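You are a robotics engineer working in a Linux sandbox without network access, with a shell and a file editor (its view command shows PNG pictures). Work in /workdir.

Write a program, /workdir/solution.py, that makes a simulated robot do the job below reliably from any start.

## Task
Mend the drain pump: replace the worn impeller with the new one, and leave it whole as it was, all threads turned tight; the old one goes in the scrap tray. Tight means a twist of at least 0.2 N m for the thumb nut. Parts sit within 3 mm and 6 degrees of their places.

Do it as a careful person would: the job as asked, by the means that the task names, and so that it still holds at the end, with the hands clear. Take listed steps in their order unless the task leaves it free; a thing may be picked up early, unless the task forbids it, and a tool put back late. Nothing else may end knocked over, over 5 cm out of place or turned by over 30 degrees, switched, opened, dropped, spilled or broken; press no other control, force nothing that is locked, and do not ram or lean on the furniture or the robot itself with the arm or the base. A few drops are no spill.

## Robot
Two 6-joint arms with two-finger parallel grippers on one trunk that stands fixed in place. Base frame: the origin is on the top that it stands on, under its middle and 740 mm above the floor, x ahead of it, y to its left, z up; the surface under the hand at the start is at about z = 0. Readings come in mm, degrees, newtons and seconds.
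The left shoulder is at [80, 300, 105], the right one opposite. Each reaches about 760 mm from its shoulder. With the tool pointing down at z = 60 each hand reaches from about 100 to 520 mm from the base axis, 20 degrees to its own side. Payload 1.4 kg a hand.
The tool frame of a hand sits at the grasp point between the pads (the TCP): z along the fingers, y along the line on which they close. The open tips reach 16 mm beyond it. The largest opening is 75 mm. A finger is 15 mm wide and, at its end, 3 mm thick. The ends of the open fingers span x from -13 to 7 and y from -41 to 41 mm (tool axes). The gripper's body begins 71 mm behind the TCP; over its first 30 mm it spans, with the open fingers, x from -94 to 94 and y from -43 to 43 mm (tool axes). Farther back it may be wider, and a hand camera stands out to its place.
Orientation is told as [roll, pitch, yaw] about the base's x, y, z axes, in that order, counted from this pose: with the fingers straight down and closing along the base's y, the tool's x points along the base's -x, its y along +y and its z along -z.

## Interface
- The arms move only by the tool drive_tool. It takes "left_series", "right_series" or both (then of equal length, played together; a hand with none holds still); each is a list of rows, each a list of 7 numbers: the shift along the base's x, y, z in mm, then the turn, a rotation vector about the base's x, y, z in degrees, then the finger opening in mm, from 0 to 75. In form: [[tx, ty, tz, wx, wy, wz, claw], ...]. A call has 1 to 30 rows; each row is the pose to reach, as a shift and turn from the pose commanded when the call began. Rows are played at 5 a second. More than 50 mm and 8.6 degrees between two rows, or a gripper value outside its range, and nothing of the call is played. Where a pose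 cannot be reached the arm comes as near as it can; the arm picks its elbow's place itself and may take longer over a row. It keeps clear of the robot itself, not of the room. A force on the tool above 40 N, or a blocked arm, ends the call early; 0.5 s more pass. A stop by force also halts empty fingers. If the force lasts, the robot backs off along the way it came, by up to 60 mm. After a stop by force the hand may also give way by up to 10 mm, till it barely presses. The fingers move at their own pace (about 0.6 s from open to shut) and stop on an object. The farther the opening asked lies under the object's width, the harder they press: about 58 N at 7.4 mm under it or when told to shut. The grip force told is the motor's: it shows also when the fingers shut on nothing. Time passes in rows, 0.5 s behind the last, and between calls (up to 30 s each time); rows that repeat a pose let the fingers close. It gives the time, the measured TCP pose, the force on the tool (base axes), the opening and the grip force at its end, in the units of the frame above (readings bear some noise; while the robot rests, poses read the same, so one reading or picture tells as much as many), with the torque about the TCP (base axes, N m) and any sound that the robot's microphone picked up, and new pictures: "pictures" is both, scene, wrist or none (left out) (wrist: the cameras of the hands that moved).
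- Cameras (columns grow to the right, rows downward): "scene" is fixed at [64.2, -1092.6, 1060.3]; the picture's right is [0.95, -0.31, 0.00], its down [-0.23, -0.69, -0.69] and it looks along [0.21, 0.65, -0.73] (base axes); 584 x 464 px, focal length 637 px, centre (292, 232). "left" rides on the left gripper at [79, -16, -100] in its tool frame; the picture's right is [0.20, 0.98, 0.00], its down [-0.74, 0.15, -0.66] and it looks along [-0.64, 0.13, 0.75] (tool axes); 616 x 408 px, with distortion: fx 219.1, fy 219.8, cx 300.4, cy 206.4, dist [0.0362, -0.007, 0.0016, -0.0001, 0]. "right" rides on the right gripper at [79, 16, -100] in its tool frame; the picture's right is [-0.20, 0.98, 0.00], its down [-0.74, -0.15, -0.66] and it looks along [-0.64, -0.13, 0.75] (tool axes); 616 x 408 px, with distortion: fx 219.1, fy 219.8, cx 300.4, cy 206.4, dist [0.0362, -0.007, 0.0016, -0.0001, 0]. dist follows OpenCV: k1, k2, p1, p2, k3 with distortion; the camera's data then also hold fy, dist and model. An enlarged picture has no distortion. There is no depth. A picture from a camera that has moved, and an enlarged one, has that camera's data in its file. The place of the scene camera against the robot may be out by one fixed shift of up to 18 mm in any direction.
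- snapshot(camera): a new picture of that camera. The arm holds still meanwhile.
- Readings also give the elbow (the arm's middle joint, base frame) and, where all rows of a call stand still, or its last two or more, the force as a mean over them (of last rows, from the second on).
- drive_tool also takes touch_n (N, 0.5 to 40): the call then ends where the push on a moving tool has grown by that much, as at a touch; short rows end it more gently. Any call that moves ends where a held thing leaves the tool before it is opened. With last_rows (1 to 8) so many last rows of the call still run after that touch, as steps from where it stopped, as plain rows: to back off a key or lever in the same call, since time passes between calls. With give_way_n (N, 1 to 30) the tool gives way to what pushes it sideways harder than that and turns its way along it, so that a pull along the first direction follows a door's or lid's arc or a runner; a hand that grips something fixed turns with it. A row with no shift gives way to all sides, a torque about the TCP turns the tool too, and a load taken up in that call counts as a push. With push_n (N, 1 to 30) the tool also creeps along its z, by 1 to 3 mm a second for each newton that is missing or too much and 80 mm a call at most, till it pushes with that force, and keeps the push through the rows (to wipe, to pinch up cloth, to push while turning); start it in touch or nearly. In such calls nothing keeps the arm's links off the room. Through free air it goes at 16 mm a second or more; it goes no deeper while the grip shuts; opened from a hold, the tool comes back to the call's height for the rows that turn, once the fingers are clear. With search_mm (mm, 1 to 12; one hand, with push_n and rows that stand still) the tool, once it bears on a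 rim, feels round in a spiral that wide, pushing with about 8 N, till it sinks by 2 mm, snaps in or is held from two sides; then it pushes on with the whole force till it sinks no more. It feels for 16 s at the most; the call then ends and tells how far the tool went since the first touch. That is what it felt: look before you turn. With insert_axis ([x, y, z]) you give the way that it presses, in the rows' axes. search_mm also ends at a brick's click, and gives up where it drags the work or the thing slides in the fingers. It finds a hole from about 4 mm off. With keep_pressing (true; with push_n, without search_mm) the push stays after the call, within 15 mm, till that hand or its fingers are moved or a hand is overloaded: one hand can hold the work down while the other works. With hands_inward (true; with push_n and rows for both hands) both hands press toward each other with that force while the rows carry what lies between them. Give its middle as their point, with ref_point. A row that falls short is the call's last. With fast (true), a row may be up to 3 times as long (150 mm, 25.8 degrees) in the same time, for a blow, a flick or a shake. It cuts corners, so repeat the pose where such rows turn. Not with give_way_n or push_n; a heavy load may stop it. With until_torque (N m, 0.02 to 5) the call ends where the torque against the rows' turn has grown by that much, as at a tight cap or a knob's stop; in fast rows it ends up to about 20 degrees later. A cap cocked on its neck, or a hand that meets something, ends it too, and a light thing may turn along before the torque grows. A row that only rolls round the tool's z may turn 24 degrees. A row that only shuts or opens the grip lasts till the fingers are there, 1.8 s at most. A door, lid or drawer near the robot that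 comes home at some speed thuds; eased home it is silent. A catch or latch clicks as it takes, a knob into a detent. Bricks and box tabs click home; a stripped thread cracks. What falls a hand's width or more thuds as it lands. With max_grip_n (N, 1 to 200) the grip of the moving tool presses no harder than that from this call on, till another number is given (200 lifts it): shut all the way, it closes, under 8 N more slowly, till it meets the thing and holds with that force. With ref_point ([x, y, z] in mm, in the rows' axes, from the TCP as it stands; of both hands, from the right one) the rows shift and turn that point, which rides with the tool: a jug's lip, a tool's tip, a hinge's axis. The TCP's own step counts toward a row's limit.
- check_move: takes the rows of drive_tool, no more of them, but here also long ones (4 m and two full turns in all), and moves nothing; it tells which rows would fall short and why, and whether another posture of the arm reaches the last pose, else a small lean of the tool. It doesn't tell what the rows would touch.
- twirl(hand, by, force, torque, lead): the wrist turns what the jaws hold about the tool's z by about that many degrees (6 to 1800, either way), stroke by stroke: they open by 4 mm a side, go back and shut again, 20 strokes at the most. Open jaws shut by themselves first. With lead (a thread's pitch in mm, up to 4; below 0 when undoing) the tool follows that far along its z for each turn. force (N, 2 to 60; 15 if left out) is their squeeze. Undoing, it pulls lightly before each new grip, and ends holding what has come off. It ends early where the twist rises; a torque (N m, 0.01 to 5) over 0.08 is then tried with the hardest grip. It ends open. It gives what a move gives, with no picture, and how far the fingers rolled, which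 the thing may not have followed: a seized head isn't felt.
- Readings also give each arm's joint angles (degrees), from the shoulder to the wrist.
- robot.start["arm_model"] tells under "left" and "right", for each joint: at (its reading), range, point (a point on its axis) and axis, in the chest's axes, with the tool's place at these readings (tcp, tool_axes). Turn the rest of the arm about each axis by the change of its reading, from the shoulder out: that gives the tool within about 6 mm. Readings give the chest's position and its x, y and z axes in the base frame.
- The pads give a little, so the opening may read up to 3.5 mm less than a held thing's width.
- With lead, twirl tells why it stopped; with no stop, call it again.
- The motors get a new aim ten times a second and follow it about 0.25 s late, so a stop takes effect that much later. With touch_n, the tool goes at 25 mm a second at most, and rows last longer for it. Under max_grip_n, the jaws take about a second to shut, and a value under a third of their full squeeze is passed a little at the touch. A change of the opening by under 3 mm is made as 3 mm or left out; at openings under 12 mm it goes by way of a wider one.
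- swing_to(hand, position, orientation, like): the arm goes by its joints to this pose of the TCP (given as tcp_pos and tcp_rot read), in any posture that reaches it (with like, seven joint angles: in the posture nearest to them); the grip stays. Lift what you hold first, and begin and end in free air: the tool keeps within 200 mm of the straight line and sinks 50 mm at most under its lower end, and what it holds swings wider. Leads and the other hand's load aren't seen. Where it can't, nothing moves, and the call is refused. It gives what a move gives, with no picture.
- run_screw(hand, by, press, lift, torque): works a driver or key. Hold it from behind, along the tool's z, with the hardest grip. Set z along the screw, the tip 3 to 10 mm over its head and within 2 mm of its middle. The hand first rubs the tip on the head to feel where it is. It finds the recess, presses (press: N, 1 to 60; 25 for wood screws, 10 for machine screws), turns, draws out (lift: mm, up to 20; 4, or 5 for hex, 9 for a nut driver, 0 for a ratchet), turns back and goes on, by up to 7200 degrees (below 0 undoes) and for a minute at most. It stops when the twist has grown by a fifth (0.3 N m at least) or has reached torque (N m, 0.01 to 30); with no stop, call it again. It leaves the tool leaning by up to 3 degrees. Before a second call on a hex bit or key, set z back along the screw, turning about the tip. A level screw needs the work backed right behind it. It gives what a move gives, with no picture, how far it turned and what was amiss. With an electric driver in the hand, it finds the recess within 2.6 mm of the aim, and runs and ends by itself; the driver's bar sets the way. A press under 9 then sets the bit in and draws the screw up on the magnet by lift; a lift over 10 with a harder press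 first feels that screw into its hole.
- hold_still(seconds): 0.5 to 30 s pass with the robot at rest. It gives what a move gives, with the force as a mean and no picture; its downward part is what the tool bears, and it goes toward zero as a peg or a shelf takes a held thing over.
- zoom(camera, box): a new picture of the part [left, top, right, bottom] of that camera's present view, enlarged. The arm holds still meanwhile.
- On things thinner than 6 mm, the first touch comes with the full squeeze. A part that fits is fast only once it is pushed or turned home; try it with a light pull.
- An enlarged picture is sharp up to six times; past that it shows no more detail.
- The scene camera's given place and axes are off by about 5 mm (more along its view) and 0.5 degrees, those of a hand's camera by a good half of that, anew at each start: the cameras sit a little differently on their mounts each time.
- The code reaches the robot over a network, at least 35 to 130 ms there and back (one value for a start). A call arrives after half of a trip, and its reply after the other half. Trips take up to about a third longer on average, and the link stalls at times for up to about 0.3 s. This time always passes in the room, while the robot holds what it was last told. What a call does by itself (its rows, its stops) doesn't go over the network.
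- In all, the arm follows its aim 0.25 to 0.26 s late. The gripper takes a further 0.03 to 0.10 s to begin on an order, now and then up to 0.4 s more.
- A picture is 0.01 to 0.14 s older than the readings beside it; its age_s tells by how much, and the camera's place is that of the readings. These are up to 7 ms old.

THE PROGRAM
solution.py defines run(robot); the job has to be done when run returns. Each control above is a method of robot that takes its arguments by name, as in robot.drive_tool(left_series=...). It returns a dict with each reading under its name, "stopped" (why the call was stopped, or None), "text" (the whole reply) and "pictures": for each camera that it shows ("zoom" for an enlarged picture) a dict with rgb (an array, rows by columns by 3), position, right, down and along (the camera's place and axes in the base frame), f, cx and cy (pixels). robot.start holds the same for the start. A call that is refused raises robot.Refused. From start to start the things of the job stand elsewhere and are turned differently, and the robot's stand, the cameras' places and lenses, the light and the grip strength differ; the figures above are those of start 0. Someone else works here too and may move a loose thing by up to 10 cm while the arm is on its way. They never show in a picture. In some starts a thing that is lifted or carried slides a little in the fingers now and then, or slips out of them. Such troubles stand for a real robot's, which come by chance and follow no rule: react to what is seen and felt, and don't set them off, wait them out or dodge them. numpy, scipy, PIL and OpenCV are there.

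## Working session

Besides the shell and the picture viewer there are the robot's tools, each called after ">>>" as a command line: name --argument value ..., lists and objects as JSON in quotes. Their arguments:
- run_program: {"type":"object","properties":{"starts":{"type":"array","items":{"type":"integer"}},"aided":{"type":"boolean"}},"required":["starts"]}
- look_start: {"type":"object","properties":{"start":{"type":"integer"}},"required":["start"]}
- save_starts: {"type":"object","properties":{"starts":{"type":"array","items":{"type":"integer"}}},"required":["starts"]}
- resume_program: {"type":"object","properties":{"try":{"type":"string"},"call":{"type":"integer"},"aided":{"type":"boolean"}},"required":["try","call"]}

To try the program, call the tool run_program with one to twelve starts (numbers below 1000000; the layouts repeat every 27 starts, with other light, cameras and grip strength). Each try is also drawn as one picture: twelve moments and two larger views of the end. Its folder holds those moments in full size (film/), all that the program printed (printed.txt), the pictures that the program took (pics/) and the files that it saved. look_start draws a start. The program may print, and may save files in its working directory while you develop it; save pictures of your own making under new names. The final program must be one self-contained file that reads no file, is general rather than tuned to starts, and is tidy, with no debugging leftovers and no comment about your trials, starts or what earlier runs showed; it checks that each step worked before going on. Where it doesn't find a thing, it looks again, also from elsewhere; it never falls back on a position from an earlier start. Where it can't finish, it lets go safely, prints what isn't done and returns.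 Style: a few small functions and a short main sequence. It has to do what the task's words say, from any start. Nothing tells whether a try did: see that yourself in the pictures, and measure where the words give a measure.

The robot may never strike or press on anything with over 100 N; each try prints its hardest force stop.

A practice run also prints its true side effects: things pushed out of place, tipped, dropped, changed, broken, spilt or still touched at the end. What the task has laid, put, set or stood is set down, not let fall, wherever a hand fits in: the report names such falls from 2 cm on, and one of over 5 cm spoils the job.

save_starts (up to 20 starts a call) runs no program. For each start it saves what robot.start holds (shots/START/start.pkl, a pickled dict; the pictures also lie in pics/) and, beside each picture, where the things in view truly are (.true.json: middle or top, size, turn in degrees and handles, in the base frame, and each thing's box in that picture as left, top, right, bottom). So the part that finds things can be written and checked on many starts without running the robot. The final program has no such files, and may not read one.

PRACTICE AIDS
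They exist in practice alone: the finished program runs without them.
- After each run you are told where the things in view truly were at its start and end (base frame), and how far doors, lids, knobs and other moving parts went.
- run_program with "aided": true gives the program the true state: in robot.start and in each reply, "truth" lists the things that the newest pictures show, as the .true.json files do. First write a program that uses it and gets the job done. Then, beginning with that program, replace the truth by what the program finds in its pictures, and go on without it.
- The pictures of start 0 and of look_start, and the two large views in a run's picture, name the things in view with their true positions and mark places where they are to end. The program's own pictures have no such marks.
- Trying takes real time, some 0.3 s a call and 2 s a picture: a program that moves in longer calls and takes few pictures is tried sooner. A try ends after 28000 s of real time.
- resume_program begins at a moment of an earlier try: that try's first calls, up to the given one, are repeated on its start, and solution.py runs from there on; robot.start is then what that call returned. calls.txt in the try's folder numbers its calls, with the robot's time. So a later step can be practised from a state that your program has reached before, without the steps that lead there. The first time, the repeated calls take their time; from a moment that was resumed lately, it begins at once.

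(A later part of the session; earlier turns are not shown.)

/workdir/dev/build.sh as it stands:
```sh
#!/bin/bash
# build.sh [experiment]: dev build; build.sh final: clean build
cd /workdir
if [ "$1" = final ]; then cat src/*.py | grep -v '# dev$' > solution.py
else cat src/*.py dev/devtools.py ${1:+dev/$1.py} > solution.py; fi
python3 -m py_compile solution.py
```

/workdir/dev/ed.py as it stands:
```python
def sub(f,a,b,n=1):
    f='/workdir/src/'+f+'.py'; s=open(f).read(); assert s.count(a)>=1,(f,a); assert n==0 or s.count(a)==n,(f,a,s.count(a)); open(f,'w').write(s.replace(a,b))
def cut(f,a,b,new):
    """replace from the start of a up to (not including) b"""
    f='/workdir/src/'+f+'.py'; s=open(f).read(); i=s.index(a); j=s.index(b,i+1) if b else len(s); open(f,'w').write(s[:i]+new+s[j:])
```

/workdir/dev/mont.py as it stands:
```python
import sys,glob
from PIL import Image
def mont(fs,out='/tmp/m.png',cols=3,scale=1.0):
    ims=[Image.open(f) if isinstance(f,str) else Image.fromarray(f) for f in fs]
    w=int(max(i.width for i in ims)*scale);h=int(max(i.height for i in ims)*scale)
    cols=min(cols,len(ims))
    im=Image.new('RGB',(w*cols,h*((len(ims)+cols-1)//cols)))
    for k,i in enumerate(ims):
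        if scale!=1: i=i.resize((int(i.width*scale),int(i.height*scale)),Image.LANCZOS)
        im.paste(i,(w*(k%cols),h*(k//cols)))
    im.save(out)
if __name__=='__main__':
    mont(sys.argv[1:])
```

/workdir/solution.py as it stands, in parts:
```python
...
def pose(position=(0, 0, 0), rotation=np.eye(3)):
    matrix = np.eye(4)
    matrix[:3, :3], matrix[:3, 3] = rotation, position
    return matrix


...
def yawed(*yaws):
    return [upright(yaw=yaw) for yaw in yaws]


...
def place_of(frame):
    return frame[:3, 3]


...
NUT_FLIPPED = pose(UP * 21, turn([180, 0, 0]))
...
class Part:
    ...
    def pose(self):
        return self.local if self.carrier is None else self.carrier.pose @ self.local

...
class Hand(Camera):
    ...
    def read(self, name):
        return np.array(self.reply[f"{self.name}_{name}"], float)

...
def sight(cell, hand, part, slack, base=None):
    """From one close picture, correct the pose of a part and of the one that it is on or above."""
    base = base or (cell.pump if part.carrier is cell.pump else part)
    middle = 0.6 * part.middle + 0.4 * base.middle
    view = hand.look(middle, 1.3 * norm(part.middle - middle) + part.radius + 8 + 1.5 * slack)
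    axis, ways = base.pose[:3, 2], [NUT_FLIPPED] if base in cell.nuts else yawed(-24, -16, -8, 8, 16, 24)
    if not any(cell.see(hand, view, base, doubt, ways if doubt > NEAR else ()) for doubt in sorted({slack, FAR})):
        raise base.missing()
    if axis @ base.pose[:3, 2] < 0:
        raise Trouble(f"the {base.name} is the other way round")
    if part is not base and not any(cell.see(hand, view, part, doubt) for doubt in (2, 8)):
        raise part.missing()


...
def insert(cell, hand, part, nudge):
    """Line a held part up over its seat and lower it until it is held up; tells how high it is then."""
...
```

```bash
cd /workdir; cat src/35_search.py src/40_hand.py src/50_cell.py
```

```text
# ---------------------------------------------------------------- searching the bench

CELL = 5.0
CELLS = np.stack(np.meshgrid(np.arange(-50, 900, CELL), np.arange(-800, 800, CELL), 0.0, indexing="ij"), -1)[:, :, 0]


def distances(point):
    return norm(CELLS[..., :2] - point[:2], axis=-1)


def on_cells(view, image, height=0.0):
    """An image of the view, laid out on the level plane at a height."""
    at = view.pixel(CELLS + UP * height).astype(np.float32)
    return cv2.remap(image, at[..., 0], at[..., 1], cv2.INTER_LINEAR)


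class Overview(View):
    """A wide picture, with the looks that the light blue-grey bench has in it."""

    def __init__(self, picture, correction):
        super().__init__(picture, correction)
        rays, eye = self.ray(np.mgrid[:self.size[0]:5, :self.size[1]:5].T), place_of(self.camera)
        ground = eye - rays * eye[2] / np.minimum(rays[..., 2:], -1e-6)
        looks = self.looks[::5, ::5][(abs(ground - (360, 0, 0)) < (400, 700, 1)).all(-1)]
        self.bench = np.array([5.0, -0.06, -0.11])
        for spread in (0.22, 0.17, 0.13, 0.13):
            alike = looks[norm((looks - self.bench) * (0.3, 1, 1), axis=1) < spread]
            self.bench = np.median(np.vstack([alike, self.bench]), 0)

    def likeness(self, name):
        """For each pixel, from 0 to 1, how much it looks like a material."""
        spread = np.append(0.4, 0.055 + 0.3 * abs(LOOKS[name][1:]))
        return np.exp(-0.5 * (((self.looks - self.bench - LOOKS[name]) / spread) ** 2).sum(2)).astype(np.float32)

    def bare_cells(self):
        """The cells in which the bare bench shows, in light or in shade."""
        light, yellow, red = cv2.split(cv2.blur(self.looks, (3, 3)) - self.bench.astype(np.float32))
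        bare = (abs(yellow + red) < 0.14) & (abs(yellow - red) < 0.12) & (light > -0.75) & (light < 0.4)
        return binary_opening(on_cells(self, bare.astype(np.float32)) > 0.5, iterations=2)


def top_view(model):
    """Some points on top of a model and on the bench round it, by material."""
    low, high = (bound(np.vstack([solid.points for solid in model]), 0) for bound in (np.min, np.max))
    margin = 12 + 0.04 * norm(high - low)
    eye = UP * 1e5
    rays = np.random.default_rng(0).uniform(low - margin, high + margin, (1500, 3)) * (1, 1, 0) - eye
    index, depth = first_hit(model, eye, rays)
    points = eye + rays * np.minimum(depth, 1)[:, None]
    names = np.array([solid.look for solid in model] + ["bench"])[index]
    return {name: points[names == name][:24] for name in sorted(set(names)) if (names == name).sum() > 20}


def search(view, model, yaws):
    """For each cell: how well the model's colours match when it stands there, at the best of the yaws."""
    samples, edge, levels = top_view(model), 60, {}
    for name, points in samples.items():
        image = view.likeness(name)
        for level in set(np.rint(points[:, 2] / CELL)):
            levels[name, level] = np.pad(on_cells(view, image, level * CELL), edge)
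    rows, columns = CELLS.shape[:2]
    scores = np.ones((len(yaws), rows, columns), np.float32)
    for score, yaw in zip(scores, yaws):
        for name, points in samples.items():
            steps = np.rint(apply(upright(yaw=yaw), points) / CELL).astype(int) + (edge, edge, 0)
            score *= sum(levels[name, k][i:i + rows, j:j + columns] for i, j, k in steps) / len(steps) + 0.02
    return scores.max(0) ** (1 / len(samples))


def peaks(scores):
    """The best few places on a map of scores."""
    scores = scores.copy()
    for _ in range(3):
        cell = np.unravel_index(scores.argmax(), scores.shape)
        if scores[cell] > 0.3:
            note("   candidate", CELLS[cell], scores[cell])  # dev
            yield CELLS[cell]
        scores[distances(CELLS[cell]) < 60] = 0


def recognise(camera, part, model, place):
    """Fit a model, in all its attitudes, to an enlarged picture of a place; the pose and the quality."""
    view = camera.look(place + UP * 0.7 * part.height, part.radius + 30)
    eye, slack, fits = place_of(view.camera), (max(12, 0.35 * part.radius), 12, 5, 8), []
    for sight_line in np.outer((1, 1.1, 0.9), place - eye):  # a tilted camera misjudges how far off the bench is
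        guesses = [upright(*(eye + sight_line), yaw) @ attitude
                   for yaw in range(0, part.period, 15) for attitude in part.attitudes]
        due = 0.9 * part.radius * view.f / norm(sight_line)
        fits.append(best_fit(view, model, guesses, camera.body(), slack, due))
        if not 0.25 < fits[0][1] < 0.75:
            break
    frame, quality = max(fits, key=lambda result: result[1])
    note("   spot", DEV['n'], part.name, quality, place_of(frame), euler(frame), true_of(part, frame))  # dev
    return grounded(frame, part.height, eye), quality * (abs(frame[2, 3]) < 60)


# ---------------------------------------------------------------- cameras and hands

STICTION = np.array([0.26, 0.45, 0.5, 0.44, 0.46, 0.38])  # degrees that a joint trails its command
HULL = np.array([(100, -25, -85), (100, 25, -85), (55, 0, -90), (10, -50, -71), (10, 50, -71), (-45, -50, -71),
                 (-45, 50, -71), (-94, -45, -71), (-94, 45, -71), (-130, 0, -200),
                 (7, -38, -45), (7, 38, -45), (-48, -25, -45), (-48, 25, -45)], float)
WRIST_HULL = np.array([(-40, -35, 0), (-40, 35, 0)], float)
TIPS = np.array([(0, -25, 15), (0, 25, 15)], float)


class Camera:
    scope = 3000  # how far off it tells well where things are on the bench

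    def __init__(self, robot, name):
        self.robot, self.name, self.correction = robot, name, np.eye(4)
        self.lens = View(robot.start["pictures"][name])

    def body(self):
        """Solids that move with the camera and may hide things."""
        return []

    def overview(self):
        reply = self.robot.snapshot(camera=self.name)
        seen_truth(reply)  # dev
        return Overview(reply["pictures"][self.name], self.correction)

    def look(self, point, radius):
        """An enlarged picture of a ball round a point."""
        size, depth = self.lens.size, max(apply(inv(self.lens.camera), point)[2], 40)
        half = size * np.clip(radius * self.lens.f / depth / size[1], 1 / 12, 1 / 2)
        middle = np.clip(self.lens.pixel(point), half, size - half)
        box = [int(round(v)) for v in (*(middle - half), *(middle + half))]
        reply = self.robot.zoom(camera=self.name, box=box)
        seen_truth(reply)  # dev
        return View(reply["pictures"]["zoom"], self.correction)


class Hand(Camera):
    """One arm with its camera.

    The tool is bound for `goal`, is meant to be at `aim` now, is told `order`, and reads `pose`.
    """

    scope = 400

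    def __init__(self, robot, name):
        super().__init__(robot, name)
        self.reply, self.shoulder = robot.start, SHOULDER[name]
        self.aim = self.order = self.goal = self.pose
        self.snags = []  # postures in which things have gone wrong, and what it costs to try them again
        self.claw, self.sag, self.drag = 75.0, np.zeros(6), np.zeros(6)
        self.mount, self.trust = inv(self.pose) @ self.lens.camera, 0.6
        ahead = bearing(place_of(self.pose) - self.shoulder)
        self.home, self.rest = self.perch(ahead), self.perch(ahead, 260, 370, 70)

    def perch(self, azimuth, out=210, height=200, lean=15):
        """A pose drawn in high over the bench, from which the camera looks toward a bearing."""
        return gripping(self.shoulder * (1, 1, 0) + turn(UP * azimuth) @ (out, 0, height), azimuth, lean)

    def read(self, name):
        return np.array(self.reply[f"{self.name}_{name}"], float)

    @property
    def pose(self):
        rotation = Rotation.from_euler("xyz", self.read("tcp_rot"), degrees=True).as_matrix()
        return pose(self.read("tcp_pos"), rotation @ DOWN)

    @property
    def gap(self):
        return float(self.read("finger_gap"))

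    @property
    def grips(self):
        return bool(self.read("gripper_force") > 6)

    def body(self):
        return placed(self.pose, fingers(self.gap) + PALM)

    def look(self, point, radius):
        self.lens.camera = self.pose @ self.mount @ self.correction
        return super().look(point, radius)

    def calibrate(self):
        """Learn from the open fingertips how the camera sits on its mount."""
        view = self.look(place_of(self.pose), 40)
        seen, quality = best_fit(view, fingers(self.gap), [self.pose], placed(self.pose, PALM), (5, 5, 0.2, 0.2))
        note("calibrate", self.name, place_of(inv(self.pose) @ seen), quality)  # dev
        if quality > self.trust:
            self.correction = self.correction @ inv(view.camera) @ self.pose @ inv(seen) @ view.camera
            self.trust = quality

    def head_for(self, tool):
        """Aim at a pose; gives the order for it, which allows for the joints' friction."""
        before, self.aim = joint_angles(self.name, self.aim), within_reach(self.name, tool)
        angles = joint_angles(self.name, self.aim)
        self.drag = np.clip(self.drag + (angles - before) / 0.08, -1, 1)
        return arm_frames(self.name, angles + self.sag + self.drag * STICTION)[-1]

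    def send(self, orders, claws):
        rows, last, fast = [], np.zeros(3), False
        for before, order, claw in zip((self.order, *orders), orders, claws):
            short = turn_between(self.order, order)
            last = min((short, short * (1 - 360 / max(norm(short), 1e-12))), key=lambda way: norm(way - last))
            rows.append([float(v) for v in (*(place_of(order) - place_of(self.order)), *last, claw)])
            fast |= bool(norm(turn_between(before, order)) > 8 or norm(place_of(order) - place_of(before)) > 48)
        try:
            self.reply = self.robot.drive_tool(**{f"{self.name}_series": rows}, fast=fast)
            self.order, self.claw = orders[-1], claws[-1]
            trace(self, len(rows), fast)  # dev
            hitch = self.reply["stopped"] or ("out of reach" if "out of reach" in self.reply["text"] else None)
        except self.robot.Refused as refusal:
            hitch = refusal
        if hitch == "out of reach":
            self.shun_goal(150)
        if hitch:
            self.aim = self.order = self.pose
            raise Trouble(f"the {self.name} arm stopped ({hitch})")

    def play(self, targets, claws=None, step=35.0, swing=6.0):
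        """Drive through poses, in straight rows of at most `step` mm and `swing` degrees."""
        rows, last, self.goal = [], self.aim, targets[-1]
        for target, claw in zip(targets, np.broadcast_to(self.claw if claws is None else claws, len(targets))):
            shift, turned = norm(place_of(target) - place_of(last)), norm(turn_between(last, target))
            count = 1 + int(max(shift / step, turned / swing))
            rows += [(self.head_for(between(last, target, (i + 1) / count)), claw) for i in range(count)]
            last = target
        for first in range(0, len(rows), 30):
            self.send(*zip(*rows[first:first + 30]))

    def sync(self):
        """Order the present aim outright, since rows only shift whatever was ordered before."""
        angles = Rotation.from_matrix(self.aim[:3, :3] @ DOWN).as_euler("xyz", degrees=True)
        with contextlib.suppress(self.robot.Refused):
            self.reply = self.robot.swing_to(hand=self.name, position=place_of(self.aim).tolist(),
                                             orientation=angles.tolist(), like=self.read("joint angles").tolist())
            self.order, self.sag = self.aim, np.zeros(6)
        trace(self, 0, "sync")  # dev

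    def shun_goal(self, cost):
        self.snags.append((joint_angles(self.name, self.goal), cost))

    def set_claw(self, claw):
        self.send([self.order], [claw])

    def rise(self, height, step=15.0):
        self.play([raised(self.aim, height)], step=step)

    def reach(self, goal):
        """Come down onto a pose with every joint on a known side of its friction, and learn the sag."""
        wanted = joint_angles(self.name, within_reach(self.name, goal))
        descent = wanted - joint_angles(self.name, raised(goal, 8))
        run_up = np.where(descent < -0.6, -1, 1) * np.maximum(abs(descent), (0.7, 1, 1, 1, 1, 1))
        self.play([arm_frames(self.name, wanted - share * run_up)[-1] for share in (1, 1, 0.7, 0.45, 0.25, 0.1, 0)])
        if norm(place_of(self.pose) - place_of(self.aim)) > 10:
            raise Trouble(f"something is in the way of the {self.name} hand")
        lag = np.clip(wanted - joint_angles(self.name, self.pose), -0.7, 0.7)
        self.sag = np.clip(self.sag + 0.7 * lag, -2, 2)

    def lower(self, most):
        """Go down in small steps until the hand is held up; tells by how much it lags then."""
        free = (self.pose - self.aim)[2, 3]
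        for _ in range(int(most / 3)):
            self.rise(-3)
            held_up = (self.pose - self.aim)[2, 3] - free
            if held_up > 6:
                break
        return held_up


# ---------------------------------------------------------------- what stands where

GOOD, SURE = 0.55, 0.65  # quality of a fit that confirms a part, and of one that finds it anew
NEAR, FAR = 4, 18  # mm that a part may be off after a small move and after a long one
AWKWARD = 250  # effort beyond which the program rather looks again than tries a grip
ROBOT_GROUND = (abs(CELLS) < (115, 430, 1)).all(-1)  # holds only the robot's posts and their flat feet
FIXED_POSTS = [(0, 0, 1e4, 0), (0, 0, 50, 900)] + [(60, y, 60, 45) for y in (-365, -235, 235, 365)]  # bench, mast, feet


class Cell:
    """The hands, the parts and the map of the bench."""

    def __init__(self, robot):
        self.hands, self.scene = [Hand(robot, side) for side in SHOULDER], Camera(robot, "scene")
        on_plate = upright(z=PLATE_TOP)
        self.pump = Part("pump", MOTOR, 360)
        self.tray = Part("scrap tray", TRAY, 90)
        self.cover = Part("cover", COVER, 360, 40, 32.5, 32, on_plate)
        self.worn = Part("worn impeller", impeller("worn"), 60, 22, 18, 15, on_plate)
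        self.new = Part("new impeller", impeller("white"), 60, 22, 18, 15, on_plate)
        self.nuts = [Part("thumb nut", NUT, 15, 13, 25.4, 12, raised(stud, NUT_SEAT), NUT_FALLEN) for stud in STUDS]
        self.parts = [self.pump, self.tray, self.cover, self.worn, self.new, *self.nuts]
        for part in (self.cover, self.worn, *self.nuts):
            part.settle(part.seat, self.pump)
        self.bare, self.clutter = np.zeros(CELLS.shape[:2], bool), np.zeros((0, 4))
        self.busy, self.effort_limit = self.hands[0], AWKWARD

    def standing(self):
        """The parts that are known to be on the bench or on each other."""
        return [part for part in self.parts if part.known and part.carrier not in self.hands]

    def carried_by(self, carrier):
        return [part for part in self.parts if part.carrier is carrier]

    def over_seat(self, part):
        return (inv(self.pump.pose @ part.seat) @ part.pose)[2, 3]

    def joined(self, part):
        """All that is home on a part and so counts as a piece of it."""
        return [rider for rider in self.carried_by(part) if part is self.pump and np.allclose(rider.local, rider.seat)]

    def surroundings(self, part, camera):
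        """What may hide a part.

        Parked nuts are left out, since one may have been taken for another. The tray is taken to be
        lower than it is, so that its floor cannot swallow what lies on it.
        """
        rest = [other for other in self.parts if other not in (part, *self.joined(part))
                and (other.carrier is self.pump or other.known and (other.carrier or other not in self.nuts))]
        return camera.body() + [solid for other in rest
                                for solid in placed(raised(other.pose, -10 * (other is self.tray)), other.model)]

    def expect(self, part, slack):
        """Where a part should be, and the slack of that guess."""
        if part.carrier is self.pump:
            return self.pump.pose @ raised(part.seat, self.over_seat(part)), (1.5, slack, 1, 2)
        if part.carrier in self.hands:
            return part.pose, (slack, slack, slack / 2, slack / 2)
        return levelled(part.pose, part.middle), (slack, slack, 6 if slack > NEAR else 2, 4)

    def see(self, camera, view, part, slack, ways=()):
        """Correct a part's pose from a view, trying it also in other `ways`; tells whether it is there."""
        guess, slack = self.expect(part, slack)
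        guesses = [guess] + [guess @ way for way in ways]
        if part.carrier is None and norm(turn_between(guess, part.pose)) > 6:
            guesses.append(part.pose)  # it may lean on something
        frame, quality = best_fit(view, part.assembly(self.joined(part)), guesses, self.surroundings(part, camera),
                                  slack, favour=0.15 * (part in self.nuts))  # from above, both ends look alike
        note("   see", DEV['n'], part.name, quality, place_of(frame), euler(frame), true_of(part, frame))  # dev
        if part in self.nuts and part.carrier is self.pump:
            frame = slid_onto(self.pump.pose @ part.seat, frame, apply(frame, UP * part.grip), place_of(view.camera))
        if quality > GOOD:
            part.settle(frame, part.carrier)
        return quality > GOOD

    def spot(self, camera, view, part, area=True):
        """Try the likeliest places in a view for a part that is on the bench; gives a map of the near misses."""
        model, hints = part.assembly(self.carried_by(part)), np.zeros(CELLS.shape[:2])
        allowed = area & (np.minimum(*(distances(hand.shoulder) for hand in self.hands)) < 680)
        for place in peaks(search(view, model, range(0, part.period, 15)) * allowed):
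            frame, quality = recognise(camera, part, model, place)
            if quality > SURE:
                part.settle(frame, None)
                break
            hints[distances(place) < 1] = quality
        return hints

    def update_map(self):
        """Take whatever is neither bare bench nor a part nor the robot for an obstacle that rises from its rim."""
        self.bare |= self.scene.overview().bare_cells()
        for part in self.standing():
            self.bare |= distances(part.middle) < part.foot + 15
        depth = distance_transform_edt(~(self.bare | ROBOT_GROUND))[::3, ::3] * CELL
        rim = (depth > CELL) & (depth < 150)
        self.clutter = np.column_stack([CELLS[::3, ::3][rim][:, :2], np.full(rim.sum(), 15.0),
                                        np.minimum(40 + 3 * depth[rim], 270)])

    def posts(self, hand):
        """All that a hand has to keep clear of, as upright cylinders: x, y, radius, top."""
        parts = [part for part in self.parts if part in self.standing() or part is self.pump]
        return np.vstack([self.clutter, *FIXED_POSTS]
                         + [(*arm.shoulder[:2], 65, 140 if arm is hand else 350) for arm in self.hands]
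                         + [(*part.middle[:2], part.radius, part.pose[2, 3] + part.height) for part in parts])


def clearances(posts, points):
    """The distance of each point from the nearest post; negative inside one."""
    beside = norm(points[:, None, :2] - posts[:, :2], axis=2) - posts[:, 2]
    above = points[:, None, 2] - posts[:, 3]
    return (np.hypot(beside.clip(0), above.clip(0)) + np.maximum(beside, above).clip(None, 0)).min(1)


def strain(hand, posts, tool, lift):
    """How awkward it is to stand at a pose and to go up from it."""
    angles = joint_angles(hand.name, tool)
    gaps = clearances(posts, np.vstack([apply(tool, HULL), apply(arm_frames(hand.name, angles)[2], WRIST_HULL)]))
    crowding = ((50 - gaps).clip(0) ** 2).sum() / 100 + (10 - gaps.min()).clip(0) ** 2
    room = min(joint_room(hand.name, tool), joint_room(hand.name, raised(tool, lift)))
    snags = sum(cost for posture, cost in hand.snags if abs(angles - posture).max() < 20)
    return crowding + 2 * max(3 - room, 0) ** 2 + snags


def retire(cell):
    """Take the busy hand up and out of the way."""
    if not np.allclose(cell.busy.aim, cell.busy.rest):
        travel(cell, cell.busy, cell.busy.home)
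        cell.busy.play([cell.busy.rest], swing=8)


def travel(cell, hand, goal, claw=None):
    """Take a hand up, across and down to a pose, once the other one is out of the way."""
    if cell.busy is not hand:
        retire(cell)
        cell.busy = hand
    if np.allclose(hand.aim, hand.rest):
        hand.play([hand.home], swing=8)
    rim = np.array([turn(UP * angle)[:, 0] for angle in range(0, 360, 45)])
    points = np.vstack([HULL, TIPS] + [apply(part.local, rim * part.radius) for part in cell.carried_by(hand)])
    posts = cell.posts(hand)
    for level in range(90, 211, 10):
        start, end = (joint_angles(hand.name, within_reach(hand.name, raised(
            tool, max(level - apply(tool, GRIP)[2], 0)))) for tool in (hand.aim, goal))
        across = [arm_frames(hand.name, angles)[-1] for angles in np.linspace(start, end, 6)]
        if min(clearances(posts, apply(tool, points)).min() for tool in across) > 25:
            break
    note(" travel", hand.name, "level", level, apply(goal, GRIP), joint_angles(hand.name, goal))  # dev
    claw = hand.claw if claw is None else claw
    hand.play(across + [goal], [hand.claw] + [claw] * 6)


def viewpoints(cell, azimuths):
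    """Move the hands from perch to perch, and give the camera that has a new view each time."""
    for hand in sorted(cell.hands, key=lambda hand: hand is not cell.busy):
        travel(cell, hand, hand.home)
        yield hand
        for azimuth in azimuths:
            travel(cell, hand, hand.perch(-azimuth * np.sign(hand.shoulder[1])))
            yield hand
    retire(cell)
    yield cell.scene


def close_ups(cell, hints):
    """Take a hand over each place where a part seemed to be, and give its camera."""
    for place in peaks(hints):
        options = []
        for hand, height, lean in itertools.product(cell.hands, (100, 140, 180), (10, 25, 40)):
            posts, tool = cell.posts(hand), gripping(place + UP * height, bearing(place - hand.shoulder), lean)
            if clearances(posts, apply(tool, TIPS)).min() > 50:
                options.append((strain(hand, posts, tool, 0) + height / 10, hand, tool))
        cost, hand, tool = min(options, key=lambda option: option[0], default=(np.inf, None, None))
        note(" close-up", place, cost)  # dev
        if cost < AWKWARD:
            travel(cell, hand, tool)
            yield hand


def find(cell, part):
    """Look for a part on the bench: from where the hand is, then from elsewhere, then from close by."""
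    hints = np.zeros(CELLS.shape[:2])
    for camera in itertools.chain([cell.busy], viewpoints(cell, (20, 50)), close_ups(cell, hints)):
        np.maximum(hints, cell.spot(camera, camera.overview(), part), out=hints)
        cell.update_map()
        if not part.lost:
            return
    raise Trouble(f"the {part.name} is not to be found")


def survey(cell):
    """Calibrate the hand cameras, map the bench, and find the pump, the tray and the new impeller."""
    for hand in cell.hands:
        hand.rise(40)
        hand.play([hand.home])
        hand.sync()
    for camera in viewpoints(cell, (38,)):
        if camera in cell.hands:
            camera.calibrate()
        view = camera.overview()
        area = distances(place_of(view.camera)) < camera.scope
        cell.bare |= view.bare_cells() & area
        for part in cell.parts:
            if part.lost:
                cell.spot(camera, view, part, area)
        cell.update_map()
```

```bash
cd /workdir; grep -nE '^(STEP|TROUBLE|  !!| tumble| close-up|   see|   spot| plan)' runs/047_start2009/log.txt | cut -c1-230 | head -70; cat dev/show.py; cat /tmp/t10.py | head -60
```

```text
11:   spot 2 pump 0.28 [407.8 213.1   7.2] [ 1.1  7.2 15.3] (390, -287, 51, -90, 0)
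13:   spot 3 scrap tray 0.81 [358.6 -92.1 -36.5] [-2.3  6.3  4.7] (365, -61, 14, -81, 0)
18:   spot 5 pump 0.13 [381.2 245.2  -7.5] [ -1.7   1.7 -29.7] (390, -287, 51, -90, 0)
20:   spot 6 pump 0.17 [443.8 233.6  20.4] [   0.2   -2.  -151.8] (390, -287, 51, -90, 0)
28:   spot 8 pump 0.83 [ 394.5 -298.2    3.4] [  0.7  -3.5 -88.1] (390, -287, 51, -90, 0)
43:   spot 10 thumb nut 0.73 [  44.2 -103.2   19.8] [-2.2 85.8 78.1] (33, -104, 13, 168, 90)
44:STEP mount thumb nut call 41 1248
45: tumble 541.36 left 89.0 89.0 [-92.4  42.4  69.5  68.1  90.    7.2] [181.3  -0.9  12.8]
46:TROUBLE the thumb nut is not where it should be
51:   spot 11 thumb nut 0.84 [  46.4 -102.8   21.1] [ 25.5  89.1 105.1] (33, -104, 13, 168, 90)
52:STEP mount thumb nut call 47 1253
53: tumble 421.19 left 92.58 92.58 [-92.3  42.9  68.8  68.4  90.    8.1] [181.3  -0.9  13.6]
60:   see 12 thumb nut 0.92 [ 49.2 -95.2  18.9] [-9.3 86.8 66.9] (33, -104, 13, 168, 90)
63:   see 13 thumb nut 0.94 [ 48.6 -97.3  19. ] [-5.9 86.4 70. ] (33, -104, 13, 168, 90)
66:   see 14 thumb nut 0.94 [ 48.8 -96.2  19.7] [-7.3 86.4 68. ] (33, -104, 13, 168, 90)
69:   see 15 thumb nut 0.88 [ 48.1 -98.6  18.3] [ 25.8  85.5 101.4] (33, -104, 13, 168, 90)
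76:   see 16 thumb nut 0.94 [183.4  -0.9  65. ] [-153.    87.2  -32.6] (167, -7, 63, -144, 97)
88:   see 17 thumb nut 0.87 [185.3   3.1  14.6] [-11.8  85.8 108.3] (170, -4, 13, -149, 90)
89: tumble 33.9 left 85.85 13.85 [-69.6  -9.  142.1  11.3  95.7  -8. ] [272.7 113.1   0.7]
92:   see 18 thumb nut 0.81 [185.4   2.9   4.7] [-10.9  87.2 108.8] (170, -4, 13, -149, 90)
95:   see 19 thumb nut 0.81 [186.5   0.4   4.1] [-22.4  88.4  96.6] (170, -4, 13, -149, 90)
98:   see 20 thumb nut 0.8 [186.4   0.1   4.2] [-36.7  88.7  82.7] (170, -4, 13, -149, 90)
101:   see 21 thumb nut 0.79 [175.3  18.5   5.7] [174.1  79.3 115.1] (170, -4, 13, -149, 90)
102:TROUBLE the thumb nut is the other way round
106:STEP mount thumb nut call 86 1295
107: tumble 84.41 right 100.68 22.68 [ 44.7  11.5 134.8  24.1 124.8 106.6] [227.6 -69.2   1.4]
114:   see 22 thumb nut 0.77 [174.4  -6.5   2.2] [-12.5  83.5 109.2] (170, -4, 13, -149, 90)
115:TROUBLE the thumb nut is the other way round
119:STEP mount thumb nut call 94 1304
120: tumble 70.29 left 83.7 11.7 [-73.2  -5.8 142.5   8.2  98.7 -12.2] [273.  113.4   0.6]
127:   see 23 thumb nut 0.82 [187.5   1.9   5.3] [-11.1  86.4 110. ] (170, -4, 13, -149, 90)
130:   see 24 thumb nut 0.81 [186.8   0.7   3.8] [-23.   87.8  98.8] (170, -4, 13, -149, 90)
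133:   see 25 thumb nut 0.83 [187.4   1.    3.9] [-45.8  88.5  76.9] (170, -4, 13, -149, 90)
136:   see 26 thumb nut 0.77 [175.1  18.2   5. ] [176.3  81.6 121.1] (170, -4, 13, -149, 90)
137:TROUBLE the thumb nut is the other way round
141:STEP mount thumb nut call 108 1318
142: tumble 61.14 right 98.42 26.42 [ 57.2   8.8 124.7  31.1 122.9 -63.1] [227.2 -60.1   1.7]
149:   see 27 thumb nut 0.79 [165.3  16.3  17.9] [174.6  83.4 119.3] (170, -4, 13, -149, 90)
152:   see 28 thumb nut 0.85 [164.7  16.   18.8] [173.8  84.8 117.7] (170, -4, 13, -149, 90)
155:   see 29 thumb nut 0.8 [163.2  16.8  18.3] [164.3  85.9 108.2] (170, -4, 13, -149, 90)
162:   see 30 thumb nut 0.73 [224.9 -60.1  47.4] [ -1.2  27.6 -59.5] (226, -75, 54, -139, 157)
173:   see 31 thumb nut 0.86 [227.2 -59.5  25.6] [-178.3    2.2  -59.4] (226, -70, 9, -139, 180)
174:TROUBLE the thumb nut is the other way round
178:STEP mount thumb nut call 136 1349
179: tumble 149.39 left 177.25 105.61 [-64.6   9.8 123.9  10.3  88.5   2.1] [272.6 103.1  16.4]
186:   see 32 thumb nut 0.75 [235.7 -57.5  10.3] [-179.5    3.7  -59.2] (226, -70, 9, -139, 180)
189:   see 33 thumb nut 0.83 [236.7 -59.   10.4] [-179.3    4.   -58.2] (226, -70, 9, -139, 180)
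192:   see 34 thumb nut 0.81 [236.8 -59.2  10.6] [-179.2    3.8  -57.6] (226, -70, 9, -139, 180)
195:   see 35 thumb nut 0.82 [236.4 -58.8  10.8] [-179.2    5.   -56.8] (226, -70, 9, -139, 180)
202:   see 36 thumb nut 0.67 [273.7 101.4  58.3] [-148.2   68.6  -68.4] (265, 98, 49, 177, 113)
212:   see 37 thumb nut 0.87 [268.3  98.9  20.6] [-93.2  81.6 -13.8] (262, 96, 13, 172, 90)
213: tumble 32.67 left 90.46 18.46 [-12.9   4.8 137.3  36.2  54.  -92.8] [311.9 172.6   1. ]
217:   see 38 thumb nut 0.86 [261.6  88.5  11.7] [-100.3   81.4  -19.9] (262, 96, 13, 172, 90)
220:   see 39 thumb nut 0.95 [264.   88.7  10.6] [-89.7  81.3  -9.5] (262, 96, 13, 172, 90)
223:   see 40 thumb nut 0.96 [264.1  88.6  10.7] [-89.3  81.3  -9.1] (262, 96, 13, 172, 90)
226:   see 41 thumb nut 0.87 [264.8  88.5  10.5] [-87.8  81.   -7.6] (262, 96, 13, 172, 90)
233:   see 42 thumb nut 0.9 [311.5 176.3  48.7] [  2.1  19.2 -32.9] (310, 168, 66, 49, 15)
248:   see 43 thumb nut 0.94 [312.6 174.1  -9.1] [  0.7   4.1 -33.8] (310, 165, 9, 49, 0)
249: plan thumb nut 19.89 right
256:   see 44 thumb nut 0.91 [312.1 173.8  10.4] [  2.7  -2.4 -33.8] (310, 165, 9, 49, 0)
259:   see 45 thumb nut 0.95 [310.3 174.4  11.9] [  2.5  -2.  -33.1] (310, 165, 9, 49, 0)
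262:   see 46 thumb nut 0.95 [309.7 174.6  11.9] [  2.3  -2.2 -33.1] (310, 165, 9, 49, 0)
268:   see 47 pump 0.85 [ 398.1 -294.5    6.7] [  1.8  -2.9 -88.5] (390, -287, 51, -90, 0)
269:   see 47 thumb nut 0.85 [ 360.8 -244.7  127.6] [ -2.7  -2.9 -58.1] (357, -242, 133, 24, 3)
270:   see 48 thumb nut 0.95 [ 360.5 -244.7  127.6] [ -2.6  -2.7 -58.1] (357, -242, 133, 24, 3)
273:   see 49 pump 0.84 [ 396.5 -291.1    6.5] [  1.4  -2.9 -88.5] (390, -287, 51, -90, 0)
274:   see 49 thumb nut 0.89 [ 364.5 -242.2  107.3] [ -0.8  -3.3 -58.5] (361, -242, 113, 23, 1)
275:   see 50 thumb nut 0.95 [ 364.1 -242.1  107.3] [ -0.6  -3.2 -58.5] (361, -242, 113, 23, 1)
278:   see 51 pump 0.86 [ 396.7 -291.3    6.5] [  1.4  -2.9 -88.5] (390, -287, 51, -90, 0)
279:   see 51 thumb nut 0.89 [ 364.1 -238.6  109.3] [ -0.4  -3.  -58.5] (361, -238, 115, 23, 1)
# show.py run name name ... : montage of pics / fits
import sys,glob; sys.path.insert(0,'/workdir/dev')
from mont import mont
from PIL import Image
import numpy as np
run=sys.argv[1]; ims=[]
for n in sys.argv[2:]:
    if n.startswith('@'): run=n[1:]; continue
    f=glob.glob('/workdir/runs/%s/%s*'%(run,n if n.startswith(('fit','film')) else 'pics/'+n)); f=[x for x in f if x.endswith(('png','jpg'))][0]
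    im=Image.open(f).convert('RGB'); ims.append(np.array(im.resize((560,int(560*im.size[1]/im.size[0])))))
h=max(i.shape[0] for i in ims); ims=[np.pad(i,((0,h-i.shape[0]),(0,0),(0,0))) for i in ims]
mont(ims,cols=min(3,len(ims)))
exec(open('/workdir/dev/lib.py').read())
def note(*x): pass
ims=[]
for run,n0 in (('042_start168',142),('042_start173',263),('042_start173',250),('042_start79',230),('041_start140',204),('041_start147',222)):
    S,L=seen(run); Z=zooms(run); data=last_cell(run)
    n,name,q,frame,i=[s for s in S if s[0]==n0 and s[1]=='thumb nut'][0]
    t=nums(L[i].split('(')[-1]); h,gap=hand_state(L,i); c=data['cams'][h]
    right=frame if (tilt_of(frame)<90)==(t[4]<90) else frame@inv(NUT_FLIPPED)
    g=levelled(right,apply(right,UP*12.6)); g=pose(np.random.default_rng(n).normal(0,2,3))@g
    for gg in (g,g@NUT_FLIPPED):
        v=View(load(Z[n-1]),c['correction']); body=placed(v.camera@inv(c['mount']@c['correction']),fingers(gap)+PALM)
        f,a=fit(v,NUT,gg,body,(8,8,4,4)); mark(v,*DEV['fits'][f.tobytes()]); u=v.pixel(apply(f,UP*9)).astype(int)
        print(run,n,t[4],a.sum(),len(a),place_of(f),euler(f))
        ims.append(cv2.resize(cv2.getRectSubPix(v.im,(240,200),(float(u[0]),float(u[1]))),None,fx=2,fy=2))
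mont(ims,cols=4)
```

```bash
cd /workdir; python3 dev/show.py 047_start2009 fit017 fit018 fit019 fit020 fit021 fit022 fit026 fit027 fit028
```

```text
(no output)
```

View /tmp/m.png

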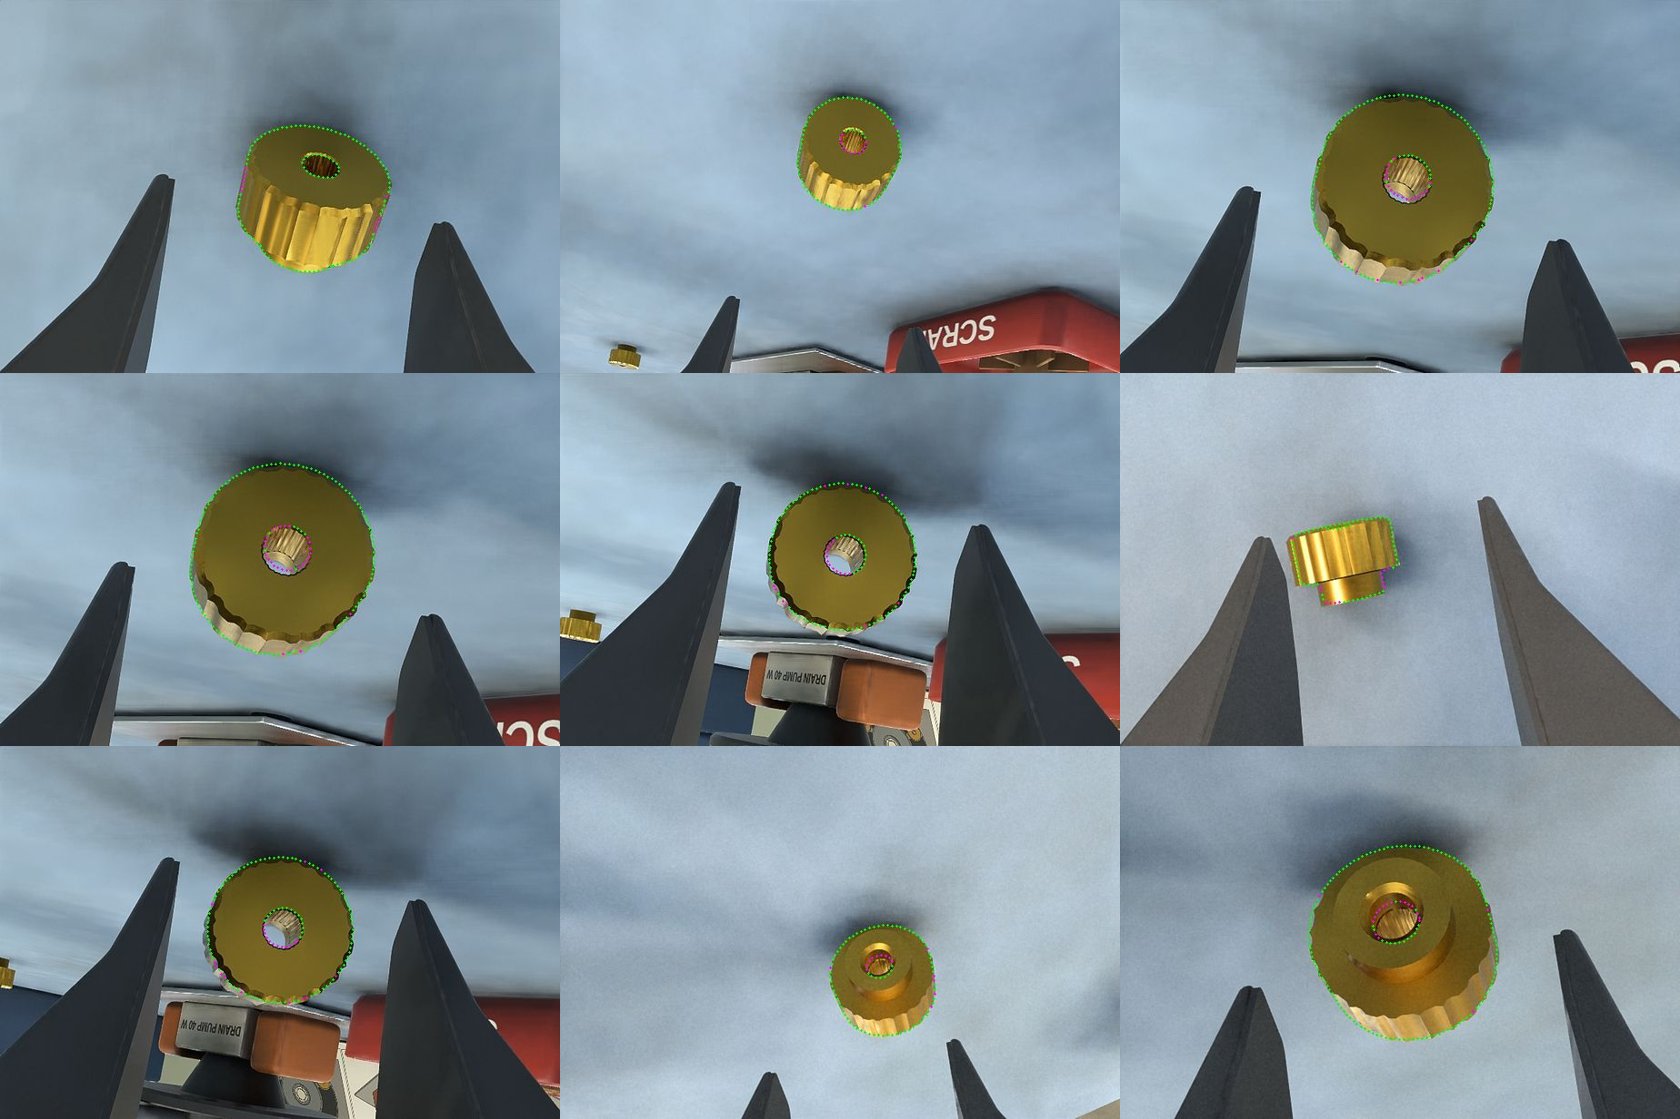

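```bash
cd /workdir; python3 - <<'E'
import sys; sys.path.insert(0,'dev')
from ed import *
sub('60_carry','''    axis, ways = base.pose[:3, 2], [NUT_FLIPPED] if base in cell.nuts else yawed(-24, -16, -8, 8, 16, 24)
''','''    axis, ray, ways = base.pose[:3, 2], middle - place_of(view.camera), yawed(-24, -16, -8, 8, 16, 24)
    if base in cell.nuts:
        ways = [NUT_FLIPPED] if abs(axis @ ray) < 0.87 * norm(ray) else []  # end on, both ends look alike
''')
sub('50_cell','''favour=0.15 * (part in self.nuts))  # from above, both ends look alike''','''favour=0.15 * (part in self.nuts))''')
E
cat dev/e47.py; dev/build.sh e47; python3 -c "import ast;ast.parse(open('solution.py').read())"
```

```text
class Proxy:
    def __init__(self, robot, start): self._r, self.start = robot, start
    def __getattr__(self, k): return getattr(self._r, k)
def run(robot):
    pics = {c: robot.snapshot(camera=c)['pictures'][c] for c in ('left', 'right', 'scene')}
    cell = Cell(Proxy(robot, dict(robot.hold_still(seconds=0.5), pictures=pics)))
    cell.new.settle(cell.new.seat, cell.pump); cell.worn.settle(TRAY_FLOOR, cell.tray)
    for n in cell.nuts[1:]: n.carrier, n.lost, n.local = None, True, np.eye(4)
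    cell.nuts[2].lost = False; cell.nuts[2].local = upright(267, -399)
    cell.nuts[1].lost = False; cell.nuts[1].local = upright(60, -100)
    survey(cell)
    cell.nuts[1].lost = True
    for cam in itertools.chain(viewpoints(cell, (50, 80))):
        cell.spot(cam, cam.overview(), cell.nuts[1], distances(np.array([60., -100])) < 130)
        if not cell.nuts[1].lost: break
    for step, part in plan(cell)[9:10]:
        persist(cell, step, part)
    retire(cell)
    note("DONE")
```

>>> resume_program --try "044_start2009" --call 511 --aided true

```text
start 2009: the program ran to its end; ended at 1220 s after 290 calls; force stops 0; side effects: none; picture: runs/048_start2009/film.png
truly, at the start (base frame, mm): drain pump motor middle [389.0, -287.0, 51.0], turned -89.0 degrees; new impeller middle [415.0, -478.0, 12.0], turned -22.0 degrees; pump cover middle [385.0, -287.0, 96.0], turned -89.0 degrees; thumb nut middle [445.0, -286.0, 99.0], turned -89.0 degrees; thumb nut middle [360.0, -239.0, 99.0], turned -89.0 degrees; thumb nut middle [361.0, -336.0, 99.0], turned -89.0 degrees; worn impeller middle [389.0, -287.0, 82.0], turned -89.0 degrees; pump scrap top [365.0, -61.0, 4.0], turned -81.0 degrees; coiled drain hose middle [460.0, 210.0, 39.0], turned -90.0 degrees; scrap tray middle [365.0, -61.0, 14.0], turned -81.0 degrees; leaflet middle [708.0, -359.0, 133.0], turned -94.0 degrees
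truly, at the end (base frame, mm): drain pump motor middle [389.0, -286.0, 51.0], turned -89.0 degrees; new impeller middle [389.0, -286.0, 82.0], turned 31.0 degrees; pump cover middle [385.0, -286.0, 96.0], turned -89.0 degrees; thumb nut middle [445.0, -285.0, 99.0], turned -20.0 degrees; thumb nut middle [360.0, -238.0, 99.0], turned -177.0 degrees; thumb nut middle [267.0, -399.0, 9.0], turned -36.0 degrees; worn impeller middle [369.0, -64.0, 16.0], turned -111.0 degrees; pump scrap top [365.0, -61.0, 4.0], turned -81.0 degrees; coiled drain hose middle [460.0, 210.0, 39.0], turned -90.0 degrees; scrap tray middle [365.0, -61.0, 14.0], turned -81.0 degrees
A thumb nut is tight, at 0.39 N m.
```

```bash
cd /workdir; grep -E '^(STEP|TROUBLE|  !!| tumble| close-up)' runs/048_start2009/log.txt | cut -c1-160; dev/build.sh final; awk 'length>120' solution.py; grep -n 'DEV\|note(\|trace(\|mark(\|truth\|open(' solution.py; python3 -m pyflakes solution.py 2>&1 | head; wc -l solution.py; cp solution.py /tmp/final_049.py; rm -rf /tmp/src_049; cp -r src /tmp/src_049; diff /tmp/final_044.py solution.py
```

```text
STEP mount thumb nut call 41 88
 tumble 533.11 left 88.99 88.99 [-92.5  42.6  69.2  68.3  90.    7.4] [181.3  -0.9  12.8]
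TROUBLE the thumb nut is not where it should be
STEP mount thumb nut call 47 93
 tumble 441.51 left 92.69 92.69 [-92.3  42.9  68.8  68.4  90.    8. ] [181.3  -0.9  13.6]
 tumble 31.3 left 86.04 14.04 [-71.8  -8.1 141.5  11.2  96.9  -9.6] [274.5 112.    0.8]
  !! 86 937.9 l 19 [192.1  33.4  86.1] lag [-82.9 -78.8  12. ] F [-0.4  0.2  1.4] T [-1  1  3] gap 19.8 0.1  stopped in row 6 (left hand): the held thing left t
TROUBLE the left arm stopped (stopped in row 6 (left hand): the held thing left the tool; the commanded pose is now the measured one)
STEP mount thumb nut call 93 145
 tumble 150.74 left 179.3 107.65 [-56.8 -11.5 145.3  19.6  64.8  40.4] [192.   39.9  16.8]
TROUBLE the thumb nut is not where it should be
STEP mount thumb nut call 122 174
 tumble 151.05 left 179.11 108.0 [-56.   -9.3 140.   28.6  59.8  53.2] [174.2  29.5  16.9]
 tumble 27.74 left 87.3 15.3 [ -37.6    1.4  140.4   32.    54.5 -100.7] [277.4 122.1   0.8]
python3.13: No module named pyflakes
1417 solution.py
608c608
<         self.snags = []  # postures in which things have gone wrong
---
>         self.snags = []  # postures in which things have gone wrong, and what it costs to try them again
668a669,670
>         if hitch == "out of reach":
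>             self.shun_goal(150)
691a694,696
>     def shun_goal(self, cost):
>         self.snags.append((joint_angles(self.name, self.goal), cost))
> 
693c698
<         self.play([self.aim], claw)
---
>         self.send([self.order], [claw])
725a731
> FIXED_POSTS = [(0, 0, 1e4, 0), (0, 0, 50, 900)] + [(60, y, 60, 45) for y in (-365, -235, 235, 365)]  # bench, mast, feet
786c792
<                                   slack, favour=0.15 * (part in self.nuts))  # from above, both ends look alike
---
>                                   slack, favour=0.15 * (part in self.nuts))
818,819c824,825
<         return np.vstack([self.clutter, (0, 0, 50, 900), (0, 0, 1e4, 0)]
<                          + [(*arm.shoulder[:2], 50, 140 if arm is hand else 350) for arm in self.hands]
---
>         return np.vstack([self.clutter, *FIXED_POSTS]
>                          + [(*arm.shoulder[:2], 65, 140 if arm is hand else 350) for arm in self.hands]
836c842,843
<     return crowding + 2 * max(3 - room, 0) ** 2 + sum(25 for snag in hand.snags if abs(angles - snag).max() < 20)
---
>     snags = sum(cost for posture, cost in hand.snags if abs(angles - posture).max() < 20)
>     return crowding + 2 * max(3 - room, 0) ** 2 + snags
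931c938,940
<     axis, ways = base.pose[:3, 2], [NUT_FLIPPED] if base in cell.nuts else yawed(-24, -16, -8, 8, 16, 24)
---
>     axis, ray, ways = base.pose[:3, 2], middle - place_of(view.camera), yawed(-24, -16, -8, 8, 16, 24)
>     if base in cell.nuts:
>         ways = [NUT_FLIPPED] if abs(axis @ ray) < 0.87 * norm(ray) else []  # end on, both ends look alike
1026c1035
< def parking_spot(cell, hand, part, space=60):
---
> def parking_spot(cell, hand, part, space=60, leeway=70):
1033c1042
<     cost = (distances(part.middle) + 4 * (abs(distances(hand.shoulder) - 300) - 70).clip(0)
---
>     cost = (distances(part.middle) + 4 * (abs(distances(hand.shoulder) - 300) - leeway).clip(0)
1074c1083
<         posts, spot = cell.posts(hand), apply(parking_spot(cell, hand, nut, 120), UP * nut.grip)
---
>         posts, spot = cell.posts(hand), apply(parking_spot(cell, hand, nut, space=120, leeway=15), UP * nut.grip)
1374c1383
<                 cell.busy.snags.append(joint_angles(cell.busy.name, cell.busy.goal))
---
>                 cell.busy.shun_goal(25)
```

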